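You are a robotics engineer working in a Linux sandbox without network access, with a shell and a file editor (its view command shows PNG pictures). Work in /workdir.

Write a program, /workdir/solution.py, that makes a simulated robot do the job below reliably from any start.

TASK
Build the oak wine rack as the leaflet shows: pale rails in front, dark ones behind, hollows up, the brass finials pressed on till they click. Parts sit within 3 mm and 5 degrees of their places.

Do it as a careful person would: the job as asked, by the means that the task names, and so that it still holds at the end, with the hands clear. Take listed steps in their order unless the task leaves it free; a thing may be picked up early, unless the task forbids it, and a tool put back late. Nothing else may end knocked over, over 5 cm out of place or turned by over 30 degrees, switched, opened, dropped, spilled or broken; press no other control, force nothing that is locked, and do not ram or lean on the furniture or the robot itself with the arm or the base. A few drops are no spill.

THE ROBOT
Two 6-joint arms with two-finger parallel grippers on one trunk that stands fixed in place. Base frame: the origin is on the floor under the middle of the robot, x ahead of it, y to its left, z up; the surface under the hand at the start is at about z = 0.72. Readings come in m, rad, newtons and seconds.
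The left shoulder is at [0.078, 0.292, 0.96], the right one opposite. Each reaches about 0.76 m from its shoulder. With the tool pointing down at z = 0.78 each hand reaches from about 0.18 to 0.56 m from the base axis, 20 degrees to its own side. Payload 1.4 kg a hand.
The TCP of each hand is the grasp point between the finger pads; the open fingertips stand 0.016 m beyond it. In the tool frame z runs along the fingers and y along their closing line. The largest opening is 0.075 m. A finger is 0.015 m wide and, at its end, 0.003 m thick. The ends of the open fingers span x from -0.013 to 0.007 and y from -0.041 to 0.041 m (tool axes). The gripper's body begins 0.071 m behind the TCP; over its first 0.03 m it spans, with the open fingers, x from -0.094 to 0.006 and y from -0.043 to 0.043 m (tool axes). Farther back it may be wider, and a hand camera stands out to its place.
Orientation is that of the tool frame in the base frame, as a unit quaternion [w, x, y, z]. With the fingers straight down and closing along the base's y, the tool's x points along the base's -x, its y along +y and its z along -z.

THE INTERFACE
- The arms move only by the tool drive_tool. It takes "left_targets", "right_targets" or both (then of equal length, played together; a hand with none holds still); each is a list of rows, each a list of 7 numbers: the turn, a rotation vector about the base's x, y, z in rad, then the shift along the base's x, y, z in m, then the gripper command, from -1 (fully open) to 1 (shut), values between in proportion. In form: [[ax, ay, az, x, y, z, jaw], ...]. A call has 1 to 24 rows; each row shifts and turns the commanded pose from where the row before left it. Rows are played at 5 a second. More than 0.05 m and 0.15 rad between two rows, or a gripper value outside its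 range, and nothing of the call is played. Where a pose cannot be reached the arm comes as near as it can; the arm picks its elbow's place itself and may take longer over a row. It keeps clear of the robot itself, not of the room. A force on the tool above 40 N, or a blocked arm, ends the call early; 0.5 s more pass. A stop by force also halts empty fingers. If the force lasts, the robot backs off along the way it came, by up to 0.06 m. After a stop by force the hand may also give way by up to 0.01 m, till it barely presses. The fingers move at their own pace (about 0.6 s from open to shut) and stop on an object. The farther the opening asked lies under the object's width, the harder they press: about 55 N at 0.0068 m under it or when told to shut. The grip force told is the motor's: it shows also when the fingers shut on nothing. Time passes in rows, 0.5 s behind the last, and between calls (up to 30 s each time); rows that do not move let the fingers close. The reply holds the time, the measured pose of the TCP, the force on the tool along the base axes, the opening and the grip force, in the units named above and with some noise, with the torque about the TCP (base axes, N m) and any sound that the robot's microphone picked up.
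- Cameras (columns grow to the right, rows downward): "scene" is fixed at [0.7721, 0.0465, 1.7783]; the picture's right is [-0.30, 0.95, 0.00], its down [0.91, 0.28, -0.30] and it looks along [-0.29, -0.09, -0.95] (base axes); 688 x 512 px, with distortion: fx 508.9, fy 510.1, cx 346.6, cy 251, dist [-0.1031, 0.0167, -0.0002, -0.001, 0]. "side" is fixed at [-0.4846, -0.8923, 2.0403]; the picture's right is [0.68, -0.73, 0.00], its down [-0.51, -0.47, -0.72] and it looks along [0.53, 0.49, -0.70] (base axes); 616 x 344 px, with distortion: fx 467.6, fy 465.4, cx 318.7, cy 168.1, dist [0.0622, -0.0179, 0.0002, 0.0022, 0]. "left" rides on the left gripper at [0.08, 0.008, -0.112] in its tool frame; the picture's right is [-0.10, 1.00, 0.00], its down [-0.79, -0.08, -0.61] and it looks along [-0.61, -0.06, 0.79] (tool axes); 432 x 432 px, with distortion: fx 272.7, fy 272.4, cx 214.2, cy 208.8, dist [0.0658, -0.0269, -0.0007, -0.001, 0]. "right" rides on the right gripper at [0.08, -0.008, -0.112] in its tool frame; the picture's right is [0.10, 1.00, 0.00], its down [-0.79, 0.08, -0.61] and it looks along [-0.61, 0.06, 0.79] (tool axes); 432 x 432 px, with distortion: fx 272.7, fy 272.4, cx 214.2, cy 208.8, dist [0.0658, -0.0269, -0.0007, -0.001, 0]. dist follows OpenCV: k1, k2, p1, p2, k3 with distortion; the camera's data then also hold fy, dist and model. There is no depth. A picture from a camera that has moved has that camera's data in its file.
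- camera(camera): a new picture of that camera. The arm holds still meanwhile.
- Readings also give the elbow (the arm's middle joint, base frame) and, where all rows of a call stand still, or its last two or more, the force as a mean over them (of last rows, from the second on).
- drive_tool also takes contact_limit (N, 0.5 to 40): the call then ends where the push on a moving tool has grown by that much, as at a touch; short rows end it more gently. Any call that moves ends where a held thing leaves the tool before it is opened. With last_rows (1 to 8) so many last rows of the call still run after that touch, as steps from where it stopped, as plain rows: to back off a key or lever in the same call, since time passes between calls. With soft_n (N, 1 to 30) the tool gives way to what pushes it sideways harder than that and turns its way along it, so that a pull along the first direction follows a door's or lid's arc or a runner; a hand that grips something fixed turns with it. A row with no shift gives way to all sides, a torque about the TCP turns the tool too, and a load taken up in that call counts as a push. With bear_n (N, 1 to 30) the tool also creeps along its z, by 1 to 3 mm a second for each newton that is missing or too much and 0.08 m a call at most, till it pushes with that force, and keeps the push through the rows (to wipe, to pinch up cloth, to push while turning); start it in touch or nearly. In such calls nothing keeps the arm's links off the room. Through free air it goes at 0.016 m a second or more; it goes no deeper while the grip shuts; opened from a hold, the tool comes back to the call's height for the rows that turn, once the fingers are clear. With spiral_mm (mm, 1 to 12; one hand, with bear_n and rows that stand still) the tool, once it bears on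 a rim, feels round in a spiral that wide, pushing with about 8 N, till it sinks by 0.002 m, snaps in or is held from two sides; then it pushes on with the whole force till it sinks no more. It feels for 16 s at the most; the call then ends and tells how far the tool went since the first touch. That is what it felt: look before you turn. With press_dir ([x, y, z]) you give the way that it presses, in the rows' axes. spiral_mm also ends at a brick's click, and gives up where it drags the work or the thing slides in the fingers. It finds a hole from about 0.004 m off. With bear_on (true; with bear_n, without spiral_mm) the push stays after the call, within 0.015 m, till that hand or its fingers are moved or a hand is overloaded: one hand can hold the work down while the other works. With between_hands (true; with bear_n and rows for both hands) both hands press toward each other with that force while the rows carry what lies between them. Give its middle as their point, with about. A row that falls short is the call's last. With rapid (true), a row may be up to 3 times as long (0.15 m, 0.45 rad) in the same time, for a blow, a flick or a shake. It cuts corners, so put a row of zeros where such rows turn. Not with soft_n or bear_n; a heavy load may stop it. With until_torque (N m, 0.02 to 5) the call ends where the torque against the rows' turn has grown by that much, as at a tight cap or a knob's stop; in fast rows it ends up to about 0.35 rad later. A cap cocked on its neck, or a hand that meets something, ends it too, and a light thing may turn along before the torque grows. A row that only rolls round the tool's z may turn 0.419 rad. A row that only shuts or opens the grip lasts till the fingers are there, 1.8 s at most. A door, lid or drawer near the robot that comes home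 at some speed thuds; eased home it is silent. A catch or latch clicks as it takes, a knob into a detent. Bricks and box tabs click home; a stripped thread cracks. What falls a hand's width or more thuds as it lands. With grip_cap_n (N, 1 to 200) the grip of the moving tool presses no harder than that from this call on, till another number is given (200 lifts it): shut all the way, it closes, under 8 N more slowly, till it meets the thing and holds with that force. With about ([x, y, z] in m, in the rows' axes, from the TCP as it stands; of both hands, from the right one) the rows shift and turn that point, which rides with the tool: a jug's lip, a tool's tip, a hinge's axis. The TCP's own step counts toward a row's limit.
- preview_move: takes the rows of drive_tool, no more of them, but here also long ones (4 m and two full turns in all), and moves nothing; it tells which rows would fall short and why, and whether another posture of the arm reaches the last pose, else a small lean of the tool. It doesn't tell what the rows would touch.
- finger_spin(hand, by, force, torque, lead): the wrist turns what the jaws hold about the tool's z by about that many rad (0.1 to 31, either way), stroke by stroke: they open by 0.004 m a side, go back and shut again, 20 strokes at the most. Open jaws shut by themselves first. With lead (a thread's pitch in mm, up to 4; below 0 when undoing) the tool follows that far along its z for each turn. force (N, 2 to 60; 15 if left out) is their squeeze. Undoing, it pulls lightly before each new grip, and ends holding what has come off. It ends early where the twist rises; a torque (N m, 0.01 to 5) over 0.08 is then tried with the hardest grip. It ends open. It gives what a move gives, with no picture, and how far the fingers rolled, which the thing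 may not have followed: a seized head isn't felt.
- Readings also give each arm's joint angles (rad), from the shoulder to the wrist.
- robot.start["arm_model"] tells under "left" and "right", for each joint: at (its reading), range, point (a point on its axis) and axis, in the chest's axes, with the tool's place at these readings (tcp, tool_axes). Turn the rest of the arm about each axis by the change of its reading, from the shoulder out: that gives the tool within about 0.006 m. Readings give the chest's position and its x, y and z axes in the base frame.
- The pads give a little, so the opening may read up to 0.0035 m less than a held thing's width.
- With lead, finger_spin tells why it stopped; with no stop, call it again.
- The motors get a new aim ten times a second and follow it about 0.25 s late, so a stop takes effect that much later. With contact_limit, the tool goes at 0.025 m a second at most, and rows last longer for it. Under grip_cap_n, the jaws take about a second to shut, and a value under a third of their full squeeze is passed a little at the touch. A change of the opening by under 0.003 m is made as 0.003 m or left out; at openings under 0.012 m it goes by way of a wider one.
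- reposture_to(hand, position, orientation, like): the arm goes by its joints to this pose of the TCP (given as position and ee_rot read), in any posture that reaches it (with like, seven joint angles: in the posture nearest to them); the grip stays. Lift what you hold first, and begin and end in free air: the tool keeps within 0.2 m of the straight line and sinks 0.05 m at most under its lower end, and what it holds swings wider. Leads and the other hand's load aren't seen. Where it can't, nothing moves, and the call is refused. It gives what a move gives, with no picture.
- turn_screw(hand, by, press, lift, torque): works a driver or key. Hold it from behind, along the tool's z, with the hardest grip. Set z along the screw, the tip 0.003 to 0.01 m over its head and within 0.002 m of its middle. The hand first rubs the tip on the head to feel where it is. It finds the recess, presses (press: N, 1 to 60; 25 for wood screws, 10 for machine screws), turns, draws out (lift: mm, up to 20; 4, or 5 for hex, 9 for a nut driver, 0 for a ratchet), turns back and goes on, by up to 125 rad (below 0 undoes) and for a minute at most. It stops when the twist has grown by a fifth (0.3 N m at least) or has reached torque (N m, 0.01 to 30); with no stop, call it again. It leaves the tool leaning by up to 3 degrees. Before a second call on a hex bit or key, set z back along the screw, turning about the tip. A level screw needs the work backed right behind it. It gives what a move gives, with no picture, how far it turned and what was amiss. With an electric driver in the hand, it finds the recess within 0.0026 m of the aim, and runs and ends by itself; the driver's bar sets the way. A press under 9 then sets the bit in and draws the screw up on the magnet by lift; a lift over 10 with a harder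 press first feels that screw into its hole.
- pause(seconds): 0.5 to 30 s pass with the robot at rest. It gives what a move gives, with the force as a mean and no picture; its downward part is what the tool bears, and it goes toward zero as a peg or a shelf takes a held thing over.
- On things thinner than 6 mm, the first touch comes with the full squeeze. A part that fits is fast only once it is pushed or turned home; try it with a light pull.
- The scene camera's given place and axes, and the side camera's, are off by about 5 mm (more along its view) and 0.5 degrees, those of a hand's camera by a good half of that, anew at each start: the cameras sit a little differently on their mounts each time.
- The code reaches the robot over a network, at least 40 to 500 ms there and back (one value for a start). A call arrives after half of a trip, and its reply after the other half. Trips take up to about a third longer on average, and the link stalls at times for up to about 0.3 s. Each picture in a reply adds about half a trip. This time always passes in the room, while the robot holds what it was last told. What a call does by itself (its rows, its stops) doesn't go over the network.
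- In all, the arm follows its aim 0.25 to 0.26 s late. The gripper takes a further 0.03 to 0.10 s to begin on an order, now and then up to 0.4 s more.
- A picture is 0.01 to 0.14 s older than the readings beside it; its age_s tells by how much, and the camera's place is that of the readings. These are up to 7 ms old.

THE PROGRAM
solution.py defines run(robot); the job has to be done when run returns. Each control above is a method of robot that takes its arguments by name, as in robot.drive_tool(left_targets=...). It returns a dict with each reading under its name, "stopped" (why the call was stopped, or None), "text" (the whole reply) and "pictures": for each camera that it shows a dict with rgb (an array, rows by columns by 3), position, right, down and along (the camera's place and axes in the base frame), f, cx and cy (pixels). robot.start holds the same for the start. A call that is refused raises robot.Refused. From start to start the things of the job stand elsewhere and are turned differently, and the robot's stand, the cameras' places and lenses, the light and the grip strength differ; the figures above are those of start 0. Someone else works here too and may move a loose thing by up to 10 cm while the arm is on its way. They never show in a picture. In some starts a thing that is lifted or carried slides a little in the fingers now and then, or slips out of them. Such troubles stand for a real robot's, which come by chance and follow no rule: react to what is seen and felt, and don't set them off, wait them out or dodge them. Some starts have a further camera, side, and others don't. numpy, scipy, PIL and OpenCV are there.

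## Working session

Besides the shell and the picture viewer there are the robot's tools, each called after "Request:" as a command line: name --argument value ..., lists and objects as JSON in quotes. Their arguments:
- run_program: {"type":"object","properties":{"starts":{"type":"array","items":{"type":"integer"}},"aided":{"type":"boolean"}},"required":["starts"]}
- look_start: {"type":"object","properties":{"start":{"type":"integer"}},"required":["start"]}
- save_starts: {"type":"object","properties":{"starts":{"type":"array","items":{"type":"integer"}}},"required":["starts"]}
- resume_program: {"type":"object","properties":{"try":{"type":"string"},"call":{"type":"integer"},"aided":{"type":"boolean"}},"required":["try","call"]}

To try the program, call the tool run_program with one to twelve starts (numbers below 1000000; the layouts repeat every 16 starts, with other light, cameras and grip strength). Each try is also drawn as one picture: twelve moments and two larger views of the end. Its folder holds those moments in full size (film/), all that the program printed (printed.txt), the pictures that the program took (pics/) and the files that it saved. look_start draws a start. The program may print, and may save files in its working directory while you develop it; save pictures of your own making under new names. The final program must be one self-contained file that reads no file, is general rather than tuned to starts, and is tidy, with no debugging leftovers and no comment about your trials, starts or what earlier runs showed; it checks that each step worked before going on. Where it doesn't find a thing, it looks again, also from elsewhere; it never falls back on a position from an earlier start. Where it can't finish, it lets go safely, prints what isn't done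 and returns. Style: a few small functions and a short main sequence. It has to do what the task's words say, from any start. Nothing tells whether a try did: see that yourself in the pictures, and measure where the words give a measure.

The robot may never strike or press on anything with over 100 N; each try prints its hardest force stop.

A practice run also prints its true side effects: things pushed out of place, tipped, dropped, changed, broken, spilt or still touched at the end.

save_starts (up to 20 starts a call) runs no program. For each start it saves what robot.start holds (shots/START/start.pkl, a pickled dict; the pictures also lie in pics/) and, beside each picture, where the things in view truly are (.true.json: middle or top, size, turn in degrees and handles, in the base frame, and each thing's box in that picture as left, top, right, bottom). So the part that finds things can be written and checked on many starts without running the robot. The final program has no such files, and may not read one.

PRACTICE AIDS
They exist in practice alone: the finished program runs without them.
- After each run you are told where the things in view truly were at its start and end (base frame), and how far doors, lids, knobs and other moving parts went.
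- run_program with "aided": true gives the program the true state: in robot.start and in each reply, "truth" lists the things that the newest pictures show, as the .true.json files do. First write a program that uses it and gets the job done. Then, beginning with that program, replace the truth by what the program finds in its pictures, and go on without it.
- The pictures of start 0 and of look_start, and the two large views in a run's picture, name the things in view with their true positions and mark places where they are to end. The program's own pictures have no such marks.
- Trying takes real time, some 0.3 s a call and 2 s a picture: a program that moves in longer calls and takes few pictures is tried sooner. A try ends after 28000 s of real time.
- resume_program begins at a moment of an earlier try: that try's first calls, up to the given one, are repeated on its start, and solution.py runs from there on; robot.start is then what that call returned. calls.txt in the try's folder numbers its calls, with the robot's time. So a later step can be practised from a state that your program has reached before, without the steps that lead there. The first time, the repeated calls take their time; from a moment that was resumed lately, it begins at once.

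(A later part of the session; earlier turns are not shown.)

```bash
cd /workdir && cat src/a_geom.py src/b_shapes.py src/c_vision.py src/d_belief.py
```

```text
"""Builds the oak wine rack: three tiers of rails on posts, two side ties and four finials.

The arms are soft and their readings are some degrees off, so every pose comes from the pictures:
a model of the kit is fitted to the edges that the cameras show, and the same fit calibrates the arms.
"""
import contextlib
import functools
import itertools
import operator
from dataclasses import dataclass, field

import cv2
import numpy as np
from scipy.spatial import ConvexHull, cKDTree
from scipy.spatial.transform import Rotation

# ---------------------------------------------------------------- geometry

X, Y, Z = np.eye(3)
DOWN = np.diag([-1.0, 1.0, -1.0])
MM, DEG = 0.001, np.pi / 180
first, cost_of = operator.itemgetter(0), operator.attrgetter("cost")


def unit(v):
    return v / (np.linalg.norm(v, axis=-1, keepdims=True) + 1e-12)


def turn(w):
    """Rotation matrix of a rotation vector."""
    return cv2.Rodrigues(np.asarray(w, float))[0]


def turn_of(R):
    """Rotation vector of a rotation matrix."""
    return Rotation.from_matrix(R).as_rotvec()


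def pose(p=(0, 0, 0), R=np.eye(3)):
    T = np.eye(4)
    T[:3, :3], T[:3, 3] = R, p
    return T


def inv(T):
    return pose(-T[:3, :3].T @ T[:3, 3], T[:3, :3].T)


def apply(T, points):
    return np.asarray(points, float) @ T[:3, :3].T + T[:3, 3]


def carry(poses, points):
    """The points as each of the poses places them, in one list."""
    return (points @ poses[:, :3, :3].transpose(0, 2, 1) + poses[:, None, :3, 3]).reshape(-1, 3)


def nudge(T, step):
    """T shifted by step[:3] and turned by step[3:] about its own origin, in outer axes."""
    return pose(T[:3, 3] + step[:3], turn(step[3:]) @ T[:3, :3])


def gap(A, B):
    """The step that nudges pose B onto pose A."""
    return np.r_[A[:3, 3] - B[:3, 3], turn_of(A[:3, :3] @ B[:3, :3].T)]


def spread(shift, angle, R=np.eye(3)):
    """Covariance of a pose from its deviations along and about the axes R."""
    both = np.kron(np.eye(2), R)
    return both @ np.diag(np.r_[np.ones(3) * shift, np.ones(3) * angle] ** 2) @ both.T
# ---------------------------------------------------------------- shapes

PALETTE = {"grey": (140, 140, 135), "green": (112, 132, 72), "pale": (240, 198, 150), "dark": (150, 98, 66),
           "oak": (215, 145, 78), "brass": (225, 180, 75), "table": (212, 178, 125), "hole": (45, 30, 15),
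           "black": (45, 43, 43)}


def line(a, b):
    return np.linspace(a, b, max(3, int(np.linalg.norm(np.subtract(b, a)) / MM + 0.37)))


def ring(centre, u, v):
    angle = np.linspace(0, 2 * np.pi, max(24, int(2 * np.pi * np.linalg.norm(u) / MM)))[:, None]
    return centre + np.cos(angle) * u + np.sin(angle) * v


def beads(lines):
    """Rows of point, step to the next point and number on its polyline."""
    rows = [np.c_[(p[1:] + p[:-1]) / 2, np.diff(p, axis=0), np.arange(len(p) - 1) - len(p) // 2] for p in lines]
    return np.vstack(rows + [np.zeros((0, 7))])


class Solid:
    """The space within some planes and, if it has a radius, round a centre or an axis; less its cuts."""

    def __init__(self, corners, colour, planes=np.zeros((0, 4)), radius=0.0, axis=np.zeros(3), creases=(), cuts=()):
        self.corners, self.colour, self.planes, self.cuts = np.asarray(corners, float), colour, planes, cuts
        self.radius, self.axis, self.creases = radius, axis, creases
        self.centre = (self.corners.min(0) + self.corners.max(0)) / 2
        self.reach = np.linalg.norm(self.corners - self.centre, axis=1).max()
        self.radial = np.eye(3) - np.outer(axis, axis)

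    def span(self, origin, rays):
        """Where each ray enters and leaves, and the normal where it enters."""
        near, far, normal = np.full(len(rays), -9.0), np.full(len(rays), 9.0), np.zeros_like(rays)
        if self.radius:
            d, c = rays @ self.radial, (origin - self.centre) @ self.radial
            a, b = (d * d).sum(1) + 1e-12, d @ c
            disc = b * b - a * (c @ c - self.radius ** 2)
            root = np.sqrt(np.maximum(disc, 0))
            near, far = (-b - root) / a, np.where(disc > 0, (root - b) / a, -9.0)
            normal = (c + near[:, None] * d) / self.radius
        if len(self.planes):
            facing = rays @ self.planes[:, :3].T + 1e-12
            t = -(self.planes[:, :3] @ origin + self.planes[:, 3]) / facing
            enter = np.where(facing < 0, t, -9.0)
            normal = np.where(enter.max(1, keepdims=True) > near[:, None], self.planes[enter.argmax(1), :3], normal)
            near, far = np.maximum(near, enter.max(1)), np.minimum(far, np.where(facing > 0, t, 9.0).min(1))
        return near, far, normal

    def hit(self, origin, rays):
        """Distance, normal and colour of the first surface on each ray."""
        near, far, normal = self.span(origin, rays)
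        colour = np.tile(np.array(PALETTE[self.colour], float), (len(rays), 1))
        for cut in self.cuts:
            enter, leave, _ = cut.span(origin, rays)
            inside = (enter < near + 1e-5) & (near < leave)
            near = np.where(inside, leave + 1e-5, near)
            normal[inside] = unit((cut.centre - origin - near[inside, None] * rays[inside]) @ cut.radial)
            colour[inside] = PALETTE[cut.colour]
        return np.where((near < far) & (near > 0), near, np.inf), normal, colour

    def distance(self, points):
        """How far each point is outside at least, cuts aside; below zero inside."""
        outside = self.planes[:, :3] @ points.T + self.planes[:, 3:]
        if self.radius:
            outside = np.vstack([outside, np.linalg.norm(self.radial @ (points - self.centre).T, axis=0) - self.radius])
        if self.radius or len(self.planes) == 6:
            return np.minimum(outside.max(0), 0) + np.linalg.norm(np.maximum(outside, 0), axis=0)
        return outside.max(0)

    def hull_points(self):
        if self.axis.any():
            return np.vstack([crease[::4] for crease in self.creases])
        if self.radius:
            directions = [d for d in itertools.product((-1, 0, 1), repeat=3) if any(d)]
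            return self.centre + self.radius * unit(np.array(directions))
        return self.corners

    def outline(self, eye):
        """The rounded edges as seen from eye, as polylines."""
        sight = (eye - self.centre) @ self.radial
        out, ratio = unit(sight), min(self.radius / (np.linalg.norm(sight) + 1e-9), 0.99)
        foot, width = self.centre + self.radius * ratio * out, self.radius * np.sqrt(1 - ratio ** 2)
        u = unit(np.cross(out, self.axis + [1e-6, 2e-6, 3e-6]))
        if not self.axis.any():
            return [ring(foot, width * u, width * np.cross(out, u))]
        along = self.axis * np.ptp(self.corners @ self.axis) / 2
        return [line(foot + s * width * u - along, foot + s * width * u + along) for s in (-1, 1)]


def convex(corners, colour, cuts=()):
    hull = ConvexHull(corners)
    creases = [line(*hull.points[np.delete(face, k)]) for i, face in enumerate(hull.simplices)
               for k, j in enumerate(hull.neighbors[i])
               if j > i and hull.equations[i, :3] @ hull.equations[j, :3] < 0.999]
    planes = np.unique(hull.equations.round(7) + 0.0, axis=0)
    return Solid(corners, colour, planes, creases=creases, cuts=cuts)


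def box(x, y, z, colour, cuts=()):
    """A box between pairs of bounds, in mm."""
    return convex(np.array(list(itertools.product(x, y, z))) * MM, colour, cuts)


def rod(a, b, radius, colour="hole", cuts=()):
    """A cylinder along one of the axes, from a to b, in mm."""
    a, b, radius = np.array(a) * MM, np.array(b) * MM, radius * MM
    axis = unit(b - a)
    u, v = np.roll(axis, 1) * radius, np.roll(axis, 2) * radius
    corners = [end + s * u + t * v for end in (a, b) for s in (-1, 1) for t in (-1, 1)]
    planes = np.array([[*-axis, axis @ a], [*axis, -axis @ b]])
    return Solid(corners, colour, planes, radius, axis, [ring(a, u, v), ring(b, u, v)], cuts)


def ball(centre, radius, colour, top=None):
    """A ball, in mm, with its top cut flat if that is given."""
    centre, radius = np.array(centre) * MM, radius * MM
    corners = centre + radius * np.vstack([np.eye(3), -np.eye(3)])
    if top is None:
        return Solid(corners, colour, radius=radius)
    flat = np.sqrt(radius ** 2 - (top * MM - centre[2]) ** 2)
    return Solid(corners, colour, np.array([[*Z, -top * MM]]), radius, creases=[ring(Z * top * MM, X * flat, Y * flat)])


class Shape:
    """A union of solids."""

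    def __init__(self, solids, lines=()):
        self.solids = solids
        edges = [beads(lines)]
        for solid in solids:
            own = beads(solid.creases)
            for cut in solid.cuts:
                rim = beads(cut.creases)
                own = np.vstack([own[cut.distance(own[:, :3]) > 1e-5], rim[solid.distance(rim[:, :3]) < 1e-5]])
            edges.append(own)
        self.edges = np.vstack(edges)
        self.lows, self.highs = (np.array([f(solid.corners, 0) for solid in solids]) for f in (np.min, np.max))
        self.bounds = np.array(list(itertools.product(*zip(self.lows.min(0), self.highs.max(0)))))

    def edges_from(self, eye):
        rounded = [(solid, beads(solid.outline(eye))) for solid in self.solids if solid.radius]
        return np.vstack([self.edges] + [rows[solid.distance(rows[:, :3]) < 1e-4] for solid, rows in rounded])

    def distance(self, points):
        return np.min([solid.distance(points) for solid in self.solids], 0)

    def skin(self):
        """Points on the surface, some 7 mm apart; cuts aside."""
        corners, faces = [], []
        for solid in self.solids:
            hull = ConvexHull(solid.hull_points())
            corners.append(hull.points)
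            for face in hull.points[hull.simplices]:
                n = int(np.ptp(face, axis=0).max() / (4 * MM)) + 1
                faces.append(np.array([(i, j, n - i - j) for i in range(n + 1) for j in range(n + 1 - i)]) / n @ face)
        points = np.vstack(corners + [self.edges[:, :3]] + faces)
        points = points[self.distance(points) > -0.5 * MM]
        return points[np.unique(np.floor(points / (9 * MM)), axis=0, return_index=True)[1]]


def spine(shape, pitch):
    """Points along the middle of a shape."""
    low, high = shape.bounds[0], shape.bounds[-1]
    half = np.eye(3)[np.argmax(high - low)] * ((high - low).max() / 2 - 0.007)
    return (low + high) / 2 + np.linspace(-half, half, int(2 * half.max() / pitch) + 2)


@dataclass(eq=False)
class Thing:
    kind: str
    shape: Shape
    pose: np.ndarray = field(default_factory=pose)
    berth: float = 0.0
    as_read: bool = False


def cast(things, origin, rays):
    """Distance, index of the thing, normal and colour of what each ray meets first."""
    dist, index = np.full(len(rays), np.inf), np.full(len(rays), -1)
    normal, colour = np.zeros_like(rays), np.zeros_like(rays)
    for i, thing in enumerate(things):
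        T = thing.pose
        R = T[:3, :3]
        eye, local = apply(inv(T), origin), rays @ R
        for solid in thing.shape.solids:
            sight = solid.centre - eye
            slack = sight @ sight - solid.reach ** 2
            close = np.flatnonzero(local @ sight > (np.sqrt(slack) if slack > 0 else -9))
            if len(close):
                t, n, c = solid.hit(eye, local[close])
                nearer = t < dist[close]
                k = close[nearer]
                dist[k], index[k], normal[k], colour[k] = t[nearer], i, n[nearer] @ R.T, c[nearer]
    return dist, index, normal, colour


def clearance(things, points, radii=0.0, enough=0.02):
    """The least room between the things and balls of these radii round the points, up to enough."""
    least, radii = enough, np.broadcast_to(radii, len(points))
    columns, widest = np.ascontiguousarray(points.T), radii.max()
    lowest, highest = columns.min(1), columns.max(1)
    for thing in things:
        T, slack = thing.pose, widest + max(least, 0) + thing.berth
        corners = apply(T, thing.shape.bounds)
        low, high = corners.min(0) - slack, corners.max(0) + slack
        if (low > highest).any() or (high < lowest).any():
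            continue
        near = np.flatnonzero(((columns > low[:, None]) & (columns < high[:, None])).all(0))
        if len(near):
            local, shape = T[:3, :3].T @ (columns[:, near] - T[:3, 3:]), thing.shape
            overlap = (shape.lows - slack < local.max(1)).all(1) & (shape.highs + slack > local.min(1)).all(1)
            for k in np.flatnonzero(overlap):
                least = min(least, (shape.solids[k].distance(local.T) - radii[near]).min() - thing.berth)
    return least
# ---------------------------------------------------------------- pictures

TO_FEATURES = np.array([[0.2, 0.3, 0.1], [1.1, -1.1, 0.0], [0.0, 0.8, -0.8]], np.float32)
LIGHT = np.array([0.1, 0.0, 0.4])
SEEMING = np.array([0.2, 0.2, 0.4])
TO_TINT = np.array([[1 / 3, 1 / 3, 1 / 3], [1, -1, 0], [0, 1, -1]], np.float32)
TINTS = {"green": [(4.85, -0.08, 0.37), (0.5, 0.06, 0.15)], "pale": [(5.3, 0.14, 0.23), (0.3, 0.06, 0.08)],
         "dark": [(4.65, 0.29, 0.33), (0.5, 0.08, 0.14)], "oak": [(4.7, 0.33, 0.56), (0.5, 0.08, 0.2)],
         "brass": [(4.9, 0.15, 0.58), (0.7, 0.07, 0.22)]}
FINGER_RIM = np.array([[6.1, 0, 13.9], [6.1, 2.4, 13.9], [6.1, 7.2, -12.5], [6.1, 25.1, -56.1]]) * MM


class View:
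    """One picture with its lens and the pose of its camera."""

    def __init__(self, picture, camera=None):
        self.rgb, self.camera = np.asarray(picture["rgb"]), camera
        self.focal = np.array([picture["f"], picture.get("fy", picture["f"])])
        self.centre = np.array([picture["cx"], picture["cy"]])
        self.dist = np.array(picture.get("dist", np.zeros(5)), float)
        axes = np.array([picture["right"], picture["down"], picture["along"]], float).T
        self.pose = pose(picture["position"], Rotation.from_matrix(axes).as_matrix())
        self.features = self.rgb.astype(np.float32) @ TO_FEATURES.T
        self.free = np.ones(self.rgb.shape[:2], np.uint8)

    def project(self, points):
        """Pixels of points in the base frame; far off the picture for those out of sight."""
        p = apply(inv(self.pose), points)
        x, y = (p[:, :2] / np.maximum(p[:, 2:], 1e-4)).T
        k1, k2, p1, p2, k3 = self.dist
        r2 = np.minimum(x * x + y * y, 1.5)
        k = 1 + r2 * (k1 + r2 * (k2 + r2 * k3))
        bent = np.c_[x * k + 2 * p1 * x * y + p2 * (r2 + 2 * x * x), y * k + p1 * (r2 + 2 * y * y) + 2 * p2 * x * y]
        return np.where(p[:, 2:] > 0.01, np.clip(bent, -9, 9), 9) * self.focal + self.centre

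    def rays(self, pixels):
        if not len(pixels):
            return np.zeros((0, 3))
        flat = cv2.undistortPoints(((pixels - self.centre) / self.focal)[:, None], np.eye(3), self.dist)[:, 0]
        return unit(np.c_[flat, np.ones(len(flat))]) @ self.pose[:3, :3].T

    def sample(self, image, pixels):
        pixels = pixels.astype(np.float32)
        return cv2.remap(image, pixels[..., 0], pixels[..., 1], cv2.INTER_LINEAR, borderMode=cv2.BORDER_REPLICATE)
< truncated lines 333-334 >
...elf, pixels, border=4):
        size = np.array(self.free.shape[::-1])
        inside = ((pixels > border) & (pixels < size - 1 - border)).all(1)
        u, v = np.clip(pixels, 0, size - 1).round().astype(int).T
        return inside & (self.free[v, u] > 0)

    def blot(self, image, things, colour=None):
        """Zero what the things, or their solids of one colour, may cover, with some pixels to spare."""
        for thing in things:
            T = thing.pose
            eye = apply(inv(T), self.pose[:3, 3])
            for solid in (solid for solid in thing.shape.solids if colour in (None, solid.colour)):
                is_ball = solid.radius and not solid.axis.any()
                points = apply(T, solid.outline(eye)[0][::12] if is_ball else solid.hull_points())
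                points = points[apply(inv(self.pose), points)[:, 2] > 0.011]
                if len(points) > 2:
                    hull = cv2.convexHull(self.project(points).round().astype(np.int32))
                    cv2.fillConvexPoly(image, hull, 0)
                    cv2.polylines(image, [hull], True, 0, 7)
        return image

    def likeness(self, colour):
        """How much each pixel looks like a colour."""
        tint, (usual, deviation) = np.log(self.rgb + np.float32(12)) @ TO_TINT.T, TINTS[colour]
        return np.exp(-0.5 * (((tint - usual) / deviation) ** 2).sum(-1)).astype(np.float32) * self.free

    def expect(self, things, pixels):
        """Index of the thing, normal and colour that the model puts at each pixel."""
        _, index, normal, colour = cast(things, self.pose[:3, 3], self.rays(pixels))
        colour[index < 0], normal[index < 0] = PALETTE["table"], Z
        return index, normal, colour


def contrasts(colour, normal, backdrop, to_eye):
    """The steps of colour to expect between the two sides of edges: as they are, with glaring tops, and in the dark."""
    lit, off_mat = colour * (0.62 + normal @ LIGHT)[..., None], (colour != PALETTE["grey"]).any(-1)
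    shading = (colour[0] == colour[1]).all(1, keepdims=True)
    glossy = (normal[..., 2] > 0.7) & (to_eye[:, 2] < 0.7) & off_mat
    shiny = np.where(glossy[..., None], 0.4 * lit + 140, lit)
    dim = np.where((backdrop & off_mat.all(0))[..., None], PALETTE["black"], lit)
    plain = unit(np.where(shading, colour[0], lit[1] - lit[0]) @ TO_FEATURES.T) * np.where(shading, 0.7, 1)
    glaring = np.where(glossy.any(0)[:, None], unit((shiny[1] - shiny[0]) @ TO_FEATURES.T), plain)
    shaded = np.where(shading, -plain, unit((dim[1] - dim[0]) @ TO_FEATURES.T))
    return np.stack([plain, glaring, shaded], 2)


class Edges:
    """Points on the model's edges that a view should show, and where it does show them."""

    def __init__(self, view, things, spacing=3.0, only=None):
        self.view, self.things, eye = view, things, view.pose[:3, 3]
        rows = [t.shape.edges_from(apply(inv(t.pose), eye)) if only in (None, t) else beads([]) for t in things]
        owner = np.concatenate([np.full(len(r), i) for i, r in enumerate(rows)])
        points = np.vstack([apply(t.pose, r[:, :3]) for t, r in zip(things, rows)])
        steps = np.vstack([r[:, 3:6] @ t.pose[:3, :3].T for t, r in zip(things, rows)])
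        rows = np.vstack(rows)
        pixels = view.project(points)
        along = view.project(points + steps) - pixels
        stride = 2 ** np.clip(np.round(np.log2(spacing / (np.linalg.norm(along, axis=1) + 1e-6))), 0, 9)
        keep = np.flatnonzero(view.shows(pixels) & (rows[:, 6] % stride == 0))
        sight = points[keep] - eye
        keep = keep[cast(things, eye, unit(sight))[0] > np.linalg.norm(sight, axis=1) - 0.002]
        across = unit(along[keep]) @ [[0, 1], [-1, 0]]
        sides = view.expect(things, np.vstack([pixels[keep] + s * across for s in (-1.5, 1.5)]))
        index, normal, colour = (np.stack(np.split(a, 2)) for a in sides)
        own, shading = (index == owner[keep]) * 1.0, (colour[0] == colour[1]).all(1)
        real = own.any(0) & ~(shading & ((normal[0] * normal[1]).sum(1) > 0.75))
        self.contrasts = contrasts(colour, normal, index < 0, unit(eye - points[keep]))[real]
        self.local, self.owner, self.across = rows[keep[real], :3], owner[keep[real]], across[real]
        self.shading, self.outward = shading[real], (own[0] - own[1])[real]
        self.found = self.weight = self.reach = None

    def points(self):
        poses = np.array([thing.pose for thing in self.things])[self.owner]
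        return np.einsum("nij,nj->ni", poses[:, :3, :3], self.local) + poses[:, :3, 3]

    def owned_by(self, thing):
        return np.array([thing in (None, other) for other in self.things])[self.owner]

    def rise(self, steps):
        """How much of each step of colour is of an expected kind."""
        return (steps @ self.contrasts).max(2)

    def search(self, reach):
        """Find across each edge, within its reach in pixels, the step of colour that the model expects."""
        start = self.view.project(self.points())
        self.found, self.weight, self.reach = start, np.zeros(len(start)), reach * np.ones(len(start))
        if not len(start):
            return
        offsets = np.arange(-int(self.reach.max()) - 2, int(self.reach.max()) + 2.1, 0.5)
        pixels = start[:, None] + offsets[:, None] * self.across[:, None]
        along = (self.across @ [[0, 1], [-1, 0]])[:, None]
        profile = sum(self.view.sample(self.view.features, pixels + s * along) for s in (-1, 0, 1)) / 3
        slope, offsets = profile[:, 4:] - profile[:, :-4], offsets[2:-2]
        rise = self.rise(slope)
        agree = np.clip(rise / (np.linalg.norm(slope, axis=2) + 1), 0, 1)
        peak = (rise[:, 1:-1] >= rise[:, :-2]) & (rise[:, 1:-1] > rise[:, 2:])
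        far = np.abs(offsets) / self.reach[:, None]
        score = np.where(peak, (rise * agree ** 2 * np.exp(-0.5 * far ** 2) * (far < 1.2))[:, 1:-1], 0)
        rows, k = np.arange(len(start)), score.argmax(1) + 1
        before, best, after = (rise[rows, k + s] for s in (-1, 0, 1))
        shift = offsets[k] + 0.25 * (after - before) / np.maximum(2 * best - before - after, 1e-3)
        good = (score.max(1) > 2.5) & (agree[rows, k] > 0.45)
        self.found = start + np.where(good, shift, 0)[:, None] * self.across
        self.weight = np.where(good & self.view.shows(self.found, 2), np.clip(best / 20, 0, 1), 0)

    def misfit(self):
        """Pixels by which each edge was found off the model."""
        return ((self.found - self.view.project(self.points())) * self.across).sum(1)

    def hits(self):
        return (self.weight > 0) & (np.abs(self.misfit()) < 1.2)

    def slopes(self, direction):
        """Pixels by which each point moves in its direction as each number in the belief changes."""
        points, view = self.points(), self.view
        p = apply(inv(view.pose), points)
        a = direction * view.focal / p[:, 2:]
        slope = np.c_[a, -(a * p[:, :2]).sum(1) / p[:, 2]] @ view.pose[:3, :3].T
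        relative = np.array([thing.motion() for thing in self.things]) - view.camera.motion()
        return np.einsum("ni,nij->nj", np.c_[slope, np.cross(points, slope)], relative[self.owner])

    def evidence(self, J, left):
        """The normal equations of what is left of the misfit; each thing may seem a bit shifted or swollen."""
        w = self.weight / (self.reach ** 2 / 4 + 2 * left ** 2)
        A = np.c_[J, left]
        total = (A.T * w) @ A
        for own in self.owner == np.unique(self.owner)[:, None]:
            N = np.c_[self.across, self.outward][own]
            B = (N.T * w[own]) @ A[own]
            total -= B.T @ np.linalg.solve((N.T * w[own]) @ N + np.diag(SEEMING ** -2), B)
        return total

    def votes(self, steps, blur):
        """How much contrast the edges would lie on after each of these steps of the belief."""
        if not len(self.owner):
            return np.zeros(len(steps))
        shifts = np.stack([self.slopes(axis) @ steps.T for axis in np.eye(2)], -1)
        pixels, side = self.view.project(self.points())[:, None] + shifts, 1.2 * blur * self.across[:, None]
        image = cv2.GaussianBlur(self.view.features, (0, 0), blur)
        step = self.view.sample(image, pixels + side) - self.view.sample(image, pixels - side)
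        rise = self.rise(step)
        return np.clip(rise * np.abs(rise) / (np.linalg.norm(step, axis=2) + 1) / 20, -0.5, 1).sum(0)


class FingerEdges(Edges):
    """The outer edges of the dark fingers in their own camera's view."""

    def __init__(self, view, arm):
        corners = FINGER_RIM + Y * arm.opening / 2
        shares = [np.linspace(0.4, 0.6, 3), np.linspace(0.08, 0.92, 14), np.linspace(0.08, 0.85, 22)]
        rows = np.array([[*(a + (b - a) * share), *unit(b - a) * MM]
                         for a, b, some in zip(corners, corners[1:], shares) for share in some])
        rows = np.vstack([rows, rows * [1, -1, 1, -1, 1, -1]])
        self.view, self.things, self.local, self.owner = view, [arm], rows[:, :3], np.zeros(len(rows), int)
        along = view.project(apply(arm.pose, rows[:, :3] + rows[:, 3:])) - view.project(self.points())
        self.across, self.contrasts = unit(along) @ [[0, -1], [1, 0]], np.tile([[1.0], [0.1], [0.1]], (len(rows), 1, 1))
        self.shading, self.outward = np.zeros(len(rows), bool), np.zeros(len(rows))
# ---------------------------------------------------------------- estimation

AGREED = 0.5


class Belief:
    """One Gaussian over everything that the pictures correct, six numbers to a slot."""

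    def __init__(self, slots):
        self.mean, self.cov, self.used = np.zeros(6 * slots), np.zeros((6 * slots, 6 * slots)), 0

    def slot(self, cov):
        self.used += 6
        slot = slice(self.used - 6, self.used)
        self.fade(slot, 0, cov)
        return slot

    def fade(self, slot, keep, cov):
        """Keep only a share of what a slot has learnt, and add uncertainty."""
        self.mean[slot] *= keep
        self.cov[slot] *= keep
        self.cov[:, slot] *= keep
        self.cov[slot, slot] += cov

    def fix(self, slot):
        """Take a slot as exact from now on, and all else relative to it."""
        self.cov = self.cov - self.cov[:, slot] @ np.linalg.pinv(self.cov[slot, slot], 1e-9) @ self.cov[slot]


class Frame:
    """A thing or camera with an uncertain pose, at rest or riding on a carrier."""

    def __init__(self, belief, guess, cov, carrier=None, kind=None, shape=None):
        self.belief, self.kind, self.shape, self.slot = belief, kind, shape, belief.slot(cov)
        self.guess, self.carrier = guess, carrier

    def reset(self, guess, cov, carrier=None):
        self.belief.fade(self.slot, 0, cov)
        self.guess, self.carrier = guess, carrier

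    def loosen(self, cov):
        self.belief.fade(self.slot, 1, cov)

    @property
    def local(self):
        return nudge(self.guess, self.belief.mean[self.slot])

    @property
    def pose(self):
        return self.carrier.pose @ self.local if self.carrier else self.local

    def motion(self):
        """The frame's twist about the origin for a change of each number in the belief."""
        twists = self.carrier.motion() if self.carrier else np.zeros((6, len(self.belief.mean)))
        R = self.carrier.pose[:3, :3] if self.carrier else np.eye(3)
        twists[:, self.slot] = np.block([[R, np.cross(self.pose[:3, 3], R.T).T], [0 * R, R]])
        return twists


def fit(belief, views, trace, reaches, start=0.0):
    """Correct the belief, beginning start away from it, till the model's edges lie on those in the views."""
    prior, cov = belief.mean, belief.cov
    belief.mean = prior + start
    for reach in reaches:
        for view in views:
            view.pose = view.camera.pose
        edges = [trace(view, 5 if reach > 5 else 3) for view in views]
        slopes = [e.slopes(e.across) for e in edges]
        for e, J in zip(edges, slopes):
            e.search(np.minimum(reach, 2 + 3 * np.sqrt(np.abs(((J @ cov) * J).sum(1)))))
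        misfits, begun = [e.misfit() for e in edges], belief.mean
        for _ in range(4):
            moved = belief.mean - begun
            total = sum(e.evidence(J, misfit - J @ moved) for e, J, misfit in zip(edges, slopes, misfits))
            H, pull = total[:-1, :-1], total[:-1, -1]
            posterior = np.linalg.solve(np.eye(len(H)) + cov @ H, cov)
            belief.mean = prior + posterior @ (pull + H @ (belief.mean - prior))
    belief.cov = (posterior + posterior.T) / 2
    for view in views:
        view.pose = view.camera.pose
    return edges


def support(edges, thing=None, enough=20):
    """The share of a thing's edges between colours that was found in place, or None if few were in view."""
    hits = np.concatenate([e.hits()[e.owned_by(thing) & ~e.shading] for e in edges])
    return hits.mean() if len(hits) >= enough else None


def supports(edges, things=()):
    """The support of each view and each of these things, as far as it can be told."""
    shares = [support([e]) for e in edges] + [support(edges, thing) for thing in things]
    return [share for share in shares if share is not None]


def rough_step(belief, views, things, random):
    """A step of the belief, within its uncertainty, that brings the model near the edges in the views."""
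    edges = [Edges(view, things, 10) for view in views]
    values, vectors = np.linalg.eigh(belief.cov)
    steps = np.zeros((1, len(values)))
    for size, blur in ((1, 5), (0.4, 3.5), (0.2, 2.5)):
        noise = (random.normal(size=(800, len(values))) * np.sqrt(np.abs(values))) @ vectors.T
        steps = np.vstack([steps, steps[np.arange(800) % len(steps)] + size * noise])
        steps = steps[np.argsort(-sum(e.votes(steps, blur) for e in edges))[:8]]
    return steps[0]


def best_fit(belief, views, things, watched=(), doubts=(), tries=4):
    """Fit, and again with growing doubts about some slots while a view or a watched thing agrees badly."""
    mean, cov, results = belief.mean, belief.cov, []
    random = np.random.default_rng(0)
    for k in range(tries):
        belief.mean, belief.cov = mean.copy(), cov.copy()
        for slot, doubt in doubts:
            belief.fade(slot, 1, k ** 2 * doubt)
        for view in views:
            view.pose = view.camera.pose
        start = rough_step(belief, views, things, random) if k else 0.0
        edges = fit(belief, views, lambda view, spacing: Edges(view, things, spacing), (12, 7, 4, 2.5, 2), start)
        shares = supports(edges, watched)
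        results.append((np.mean(shares or [0]) - 0.015 * k, belief.mean, belief.cov, edges))
        if min(shares, default=1) > 0.65:
            break
    _, belief.mean, belief.cov, edges = max(results, key=first)
    if min(supports(edges), default=0) < AGREED:
        belief.mean, belief.cov = mean, cov
    for view in views:
        view.pose = view.camera.pose
    return edges
```

```bash
cd /workdir && cat src/e_kit.py src/f_body.py src/g_arm.py
```

```text
# ---------------------------------------------------------------- the kit (mm, from the leaflet)

PEGS = [(x, y) for x in (80, -80) for y in (110, -110)]


def peg(x, y, foot, top, colour):
    return [rod((x, y, foot), (x, y, top - 2), 5, colour), rod((x, y, top - 2), (x, y, top), 3, colour)]


def base_shape():
    """The mat with the jig, the base board and its dowels; the origin is on the mat under the board's middle."""
    solids = [box((-210, 120), (-374, 374), (-18, 0), "grey"), box((-99.7, 99.7), (-124.7, 124.7), (0, 15.8), "green")]
    for s in (-1, 1):
        solids += [box((s * 101, s * 110), (-14, 14), (0, 8), "pale"),
                   box((-14, 14), (s * 126, s * 135), (0, 8), "pale")]
        for t in (-1, 1):
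            solids += peg(s * 80, t * 110, 15.8, 58, "pale")
            solids += [box((s * 101, s * 110), (t * 101, t * 135), (0, 8), "pale"),
                       box((s * 76, s * 101), (t * 126, t * 135), (0, 8), "pale"),
                       box((-183, -143), (s * 110 + t * 46, s * 110 + t * 54), (0, 9), "pale")]
    return Shape(solids)


def rail_shape(colour, half):
    radius = (half ** 2 + 12 ** 2) / 24
    cuts = [rod((s * 110, 0, -12), (s * 110, 0, 12), 5.5) for s in (-1, 1)]
    cuts += [rod((s * 48, -12, radius), (s * 48, 12, radius), radius, colour) for s in (-1, 1)]
    lips = [line(np.array([x, -12, 12]) * MM, np.array([x, 12, 12]) * MM)
            for s in (-1, 1) for x in (s * 48 - half, s * 48 + half)]
    return Shape([box((-125, 125), (-12, 12), (-12, 12), colour, cuts)], lips)


BASE = base_shape()
SHAPES = {
    "pale rail": rail_shape("pale", 16.25),
    "dark rail": rail_shape("dark", 28.6),
    "post": Shape([rod((0, 0, -34), (0, 0, 34), 12, "oak", [rod((0, 0, -34), (0, 0, -14), 5.5)]),
                   *peg(0, 0, 34, 76, "oak")]),
    "tie": Shape([box((-92, 92), (-12, 12), (-4, 4), "green", [rod((x, 0, -4), (x, 0, 4), 5.5) for x in (-80, 80)])]),
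    "finial": Shape([rod((0, 0, -15), (0, 0, -4.5), 11, "brass", [rod((0, 0, -15), (0, 0, -5), 5.3)]),
                     rod((0, 0, -4.5), (0, 0, 0.5), 6.5, "brass"), ball((0, 0, 5.5), 10.5, "brass", top=13.3)]),
}
COUNTS = {"dark rail": 3, "pale rail": 3, "post": 8, "tie": 2, "finial": 4}
WEIGHTS = {"pale rail": 0.8, "dark rail": 0.8, "post": 0.2, "tie": 0.2, "finial": 0.3}
# ---------------------------------------------------------------- the robot's body

AXES = np.array([Z, Y, Y, Y, Z, X])
LINKS = np.array([[20, 0, 0], [0, 0, 264], [245, 0, 60], [74, 0, 0], [0, 0, 0], [166.3, 0, -44]]) * MM
TOOL = np.array([-Z, Y, X]).T
LIMITS = np.array([[-2.5, -1.53, -1.33, -1.535, -1.535, -2.059], [2.5, 2.05, 1.48, 1.535, 1.535, 2.059]])
PLAY = np.array([3.5, 1, 1, 1, 2.5, 1.5]) * 1e-3
BALLS = np.array([(1, 0, 0, z, 38) for z in (0, 55, 110, 165, 215)] + [(2, 0, 0, 0, 52), (2, 35, 0, 45, 45)]
                 + [(2, x, 0, 60, 36) for x in (85, 125, 165, 205)]
                 + [(3, 0, 0, 0, 44), (3, 40, 0, 30, 35), (3, 74, 0, 62, 40), (4, 0, 0, 0, 40), (4, 40, 0, 0, 36)]
                 + [(6, 84, 0, -116, 22), (6, 56, 0, -108, 12), (6, 38, 0, -106, 12), (6, 20, 0, -106, 12)])
KNUCKLE = [(6.5, 0, -12), (-28, 0, -12), (6.5, 7.5, -12), (-28, 7.5, -12)]
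FINGER = [[(6.5, 0, 16), (-7, 0, 16), (6.5, 3, 16), (-7, 3, 16), *KNUCKLE],
          [*KNUCKLE, (6.5, 25, -56), (-70, 25, -56), (6.5, 0, -75), (-72, 0, -75), (6.5, 25, -75), (-72, 25, -75)]]


def link_poses(q):
    """The poses of the six links and the tool at rows of joint angles, seen from the arm's foot."""
    q = np.atleast_2d(q)
    poses, R, p = np.tile(np.eye(4), (7, len(q), 1, 1)), np.eye(3), np.zeros(3)
    for i, axis in enumerate(AXES):
        R = R @ Rotation.from_rotvec(q[:, i, None] * axis).as_matrix()
        poses[i, :, :3, :3], poses[i, :, :3, 3] = R, p
        p = p + R @ LINKS[i]
    poses[6, :, :3, :3], poses[6, :, :3, 3] = R @ TOOL, p
    return poses


def jacobian(links, point):
    """Shift of a point that rides with the tool, and its turn, per radian of each joint."""
    axes = np.einsum("nij,nj->ni", links[:6, :3, :3], AXES)
    return np.c_[np.cross(axes, point - links[:6, :3, 3]), axes].T


def solve_joints(tools):
    """Rows of joint angles for tool poses seen from the arm's foot; NaN out of reach."""
    R = tools[..., :3, :3] @ TOOL.T
    x, y, z = np.moveaxis(tools[..., :3, 3] - R @ LINKS[5], -1, 0)
    swing = np.arctan2(y, x)
    c, s = np.cos(swing)[..., None], np.sin(swing)[..., None]
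    ahead, side = c * R[..., 0, :] + s * R[..., 1, :], c * R[..., 1, :] - s * R[..., 0, :]
    pitch, yaw = np.arctan2(-R[..., 2, 0], ahead[..., 0]), np.arcsin(np.clip(side[..., 0], -1, 1))
    x, z = np.hypot(x, y) - LINKS[0, 0] - LINKS[3, 0] * np.cos(pitch), z + LINKS[3, 0] * np.sin(pitch)
    upper, fore = LINKS[1, 2], np.linalg.norm(LINKS[2])
    with np.errstate(invalid="ignore"):
        bend = np.arccos((x * x + z * z - upper ** 2 - fore ** 2) / (2 * upper * fore))
    shoulder = np.arctan2(x, z) - np.arctan2(fore * np.sin(bend), upper + fore * np.cos(bend))
    elbow = bend - np.arctan2(LINKS[2, 0], LINKS[2, 2])
    roll = np.arctan2(-side[..., 2], side[..., 1])
    return np.stack([swing, shoulder, elbow, pitch - shoulder - elbow, yaw, roll], -1)


def gravity(q):
    """Roughly the torque of the arm's weight on each joint, in shares of its largest."""
    upper, fore, pitch = (q[..., 1:k].sum(-1) for k in (2, 3, 4))
    wrist = np.cos(pitch) * (0.5 + 0.5 * np.cos(q[..., 4]))
    elbow = 0.7 * np.cos(fore - 0.24) + 0.3 * wrist
    yaw = -np.sin(pitch) * np.sin(q[..., 4])
    return np.stack([0 * upper, 0.55 * np.sin(upper) + 0.45 * elbow, elbow, wrist, yaw, 0 * upper], -1)


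def margin(q):
    """How far rows of joint angles are from the nearest limit."""
    return np.nan_to_num(np.minimum(q - LIMITS[0], LIMITS[1] - q).min(-1), nan=-9.0)


@functools.lru_cache(None)
def jaw_shape(opening):
    """The gripper at an opening in mm, in the tool's frame."""
    fingers = [convex((piece + Y * opening / 2) * [MM, s * MM, MM], "black") for piece in FINGER for s in (-1, 1)]
    return Shape(fingers + [box((-94, 6), (-43, 43), (-101, -63), "black")])


@functools.lru_cache(None)
def hand_points(opening):
    """Rows of centre and radius for balls that outline the gripper and its camera."""
    jaws = jaw_shape(opening)
    points = np.vstack([jaws.skin[jaws.skin[:, 2] > -0.1], *[solid.corners for solid in jaws.solids]])
    return np.vstack([np.c_[points, np.zeros(len(points))], BALLS[BALLS[:, 0] == 6, 1:] * MM])


LINK_SHAPES = {i: Shape([ball(row[1:4], row[4], "black") for row in BALLS if row[0] == i]) for i in (1, 2, 3, 4, 6)}
UPPER_ARM = Thing("arm", LINK_SHAPES[1], berth=0.02)
ARM_BALLS = BALLS[(BALLS[:, 0] < 6) & ((BALLS[:, 0] > 1) | (BALLS[:, 3] > 100))]
LAG = np.array([4.5, 18, 11, 9, 9, 5]) * 1e-3
JERK = np.array([1.2, 3, 3, 2.5, 2, 2]) * 1e-3
STIFFNESS = np.array([80, 80, 80, 10, 10, 10])
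DRIFT = np.array([2, 2, 2, 3, 3, 3]) * 1e-3
SAG = np.array([0, 1, 1, 1, 0.5, 0]) * DEG
STAND = Shape([box((-100, 158), (-450, 450), (-140, -70), "black"), rod((-45, 0, -900), (-45, 0, 650), 50, "black"),
               ball((0, 0, 560), 100, "black"), *[rod((60, y, -70), (60, y, 10), 50, "black") for y in (-300, 300)]])


def arm_centres(links):
    """The centres of the balls that outline the arm, for each row of link poses, in one list."""
    centres = np.c_[ARM_BALLS[:, 1:4] * MM, np.ones(len(ARM_BALLS))]
    return np.einsum("bnij,bj->nbi", links[ARM_BALLS[:, 0]], centres).reshape(-1, 4)[:, :3]
# ---------------------------------------------------------------- one arm


def read_pose(reply, side):
    w, x, y, z = reply[side + "_ee_rot"]
    return pose(reply[side + "_position"], Rotation.from_quat([x, y, z, w]).as_matrix())


class Arm:
    """What is known of one arm: its command, its reading, and how both differ from the truth."""

    def __init__(self, belief, start, side):
        self.belief, self.side, self.sign = belief, side, 1 if side == "left" else -1
        model = start["arm_model"][side]
        self.foot = pose(np.round(start["chest position"], 3) + np.multiply(model["point"][0], (1, 1, 0)))
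        self.stand = Frame(belief, self.foot, spread(13 * MM, 0.8 * DEG))
        self.offsets = belief.slot(np.eye(6) * (2 * DEG) ** 2)
        self.sag = belief.slot(np.diag(SAG ** 2))
        self.drift = belief.slot(np.diag(DRIFT ** 2))
        self.q = self.angles(model["at"])
        self.mount = inv(self.foot @ link_poses(self.q)[6, 0]) @ View(start["pictures"][side]).pose
        self.camera = Frame(belief, self.mount, spread(3 * MM, 0.3 * DEG), self)
        self.aim, self.command, self.slack = self.q, self.q, np.zeros(6)
        self.lags, self.held, self.grip = np.array([LAG, LAG]), None, None
        self.opening = self.asked = start[side + "_gripper_width"]
        self.shunned = []

    def angles(self, reading):
        """The robot's seven joint readings as the six angles used here."""
        signs = [-self.sign, 1, 1, 1, self.sign, -self.sign]
        return (np.delete(reading, 2) - np.array([0, 0, 1, 0, 1, 0]) * np.pi / 2) * signs

    def read(self, tool, q, blur):
        """Take in a reading of the tool's pose, whose turn is rounded by blur, with rough joint angles."""
        links = self.foot @ link_poses(q)[:, 0]
        weights = 1 / np.repeat([0.08 * MM, blur], 3)
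        J = jacobian(links, links[6, :3, 3]) * weights[:, None]
        q = q + np.linalg.solve(J.T @ J + np.eye(6) / 0.0006 ** 2, J.T @ (gap(tool, links[6]) * weights))
        moved = np.maximum(np.abs(q - self.q) - 0.001, 0)
        keep = np.exp(-np.linalg.norm(moved) / 2)
        self.belief.fade(self.drift, keep, np.diag((1 - keep ** 2) * DRIFT ** 2 + (0.3 * np.minimum(moved, PLAY)) ** 2))
        self.slack, self.q = np.clip(self.slack - (q - self.q), -PLAY, PLAY), q

    def error(self, q):
        """True joint angles less the read ones."""
        mean = self.belief.mean
        return mean[self.offsets] + mean[self.sag] * gravity(q) + mean[self.drift] + self.slack

    def links(self, q):
        """True poses of the links and the tool at rows of read joint angles."""
        return self.stand.pose @ link_poses(q + self.error(q))

    @property
    def pose(self):
        return self.links(self.q)[6, 0]

    def joints_for(self, tools):
        """The readings at which the tool truly has these poses."""
        q = solve_joints(inv(self.stand.pose) @ tools)
        return q - self.error(q - self.error(q))

    def jacobian(self, point):
        return jacobian(self.links(self.q)[:, 0], point)

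    def lag(self, sign):
        """How far each joint's aim must lead to turn it this way."""
        return sign * np.where(sign > 0, *self.lags)

    def learn_lags(self, before):
        """Learn from a move in free air that began at these joint angles."""
        lead, moved = self.aim - self.q, self.q - before
        for lags, sign in zip(self.lags, (1, -1)):
            slid = (sign * moved > 0.004) & (sign * lead > 0)
            lags += 0.5 * np.where(slid | (sign * lead > lags), np.clip(sign * lead, 0.3 * LAG, 2.2 * LAG) - lags, 0)

    def strained(self):
        """Whether something holds the arm back more than its friction can; joints nearly in line wander more."""
        return (np.abs(self.aim - self.q) > (2.5 * LAG + 0.02) * max(1, -2 * self.q[2], 1.4 * abs(self.q[4]))).any()

    def effort(self, q):
        """A cost for rows of joint angles near a limit, a stretched and unsteady elbow, or where a step went wrong."""
        least, stretch = margin(q).min(-1), np.maximum(-0.7 - q[..., 2].min(-1), 0)
        cost = (np.maximum(0.35 - least, 0) / 0.3) ** 2 + (stretch / 0.18) ** 2 + 0.05 * np.abs(q[..., 0, 4:]).sum(-1)
        for posture in self.shunned:
            cost += 0.6 * np.exp(-((q - posture) ** 2).sum(-1).min(-1) / 0.3 ** 2)
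        return np.where(least > 0.06, cost, np.inf)

    def brace(self, q):
        """What must be added to the aim for the soft joints to bear the load."""
        if not self.held:
            return 0
        links = self.links(q)[:, 0]
        return WEIGHTS[self.held.kind] * jacobian(links, (links[6] @ self.held.local)[:3, 3])[2] / STIFFNESS

    def motion(self):
        twists = self.stand.motion()
        twists[:, self.offsets] = twists[:, self.drift] = self.jacobian(np.zeros(3))
        twists[:, self.sag] = twists[:, self.offsets] * gravity(self.q)
        return twists

    def body(self, q=None, as_read=False):
        """The arm's links and, last, its gripper, as things."""
        q = self.q if q is None else q
        links = (self.foot @ link_poses(q) if as_read else self.links(q))[:, 0]
        shapes = [*LINK_SHAPES.items(), (6, jaw_shape(round(self.opening / MM)))]
        return [Thing("arm", shape, links[i], 0.015 if as_read else 0.02, as_read) for i, shape in shapes]

    def bulk(self, q=None):
        """The arm as an obstacle: where it truly is, and where the robot's own guard takes it to be."""
        return self.body(q) + self.body(q, True)

    def room(self, q, opening, things, load=None, spare=0.0):
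        """The least room for the arm with its load at rows of joint angles, less a spare for each row."""
        hand, spare = hand_points(round(opening / MM)), np.ones((len(np.atleast_2d(q)), 1)) * spare
        loaded = np.vstack([hand, np.pad(apply(load.local, load.shape.skin), ((0, 0), (0, 1)))]) if load else hand
        true, read, least = self.links(q), self.foot @ link_poses(q), 0.02
        for links, balls, as_read in ((true, loaded, False), (read, hand, True)):
            some = [thing for thing in things if thing.as_read == as_read]
            least = clearance(some, arm_centres(links), (ARM_BALLS[:, 4] * MM + spare).ravel(), least)
            least = clearance(some, carry(links[6], balls[:, :3]), (balls[:, 3] + spare).ravel(), least)
        folded = carry(np.linalg.solve(read[1], read[6]), loaded[:, :3])
        return clearance([UPPER_ARM], folded, (loaded[:, 3] + spare).ravel(), least)
```

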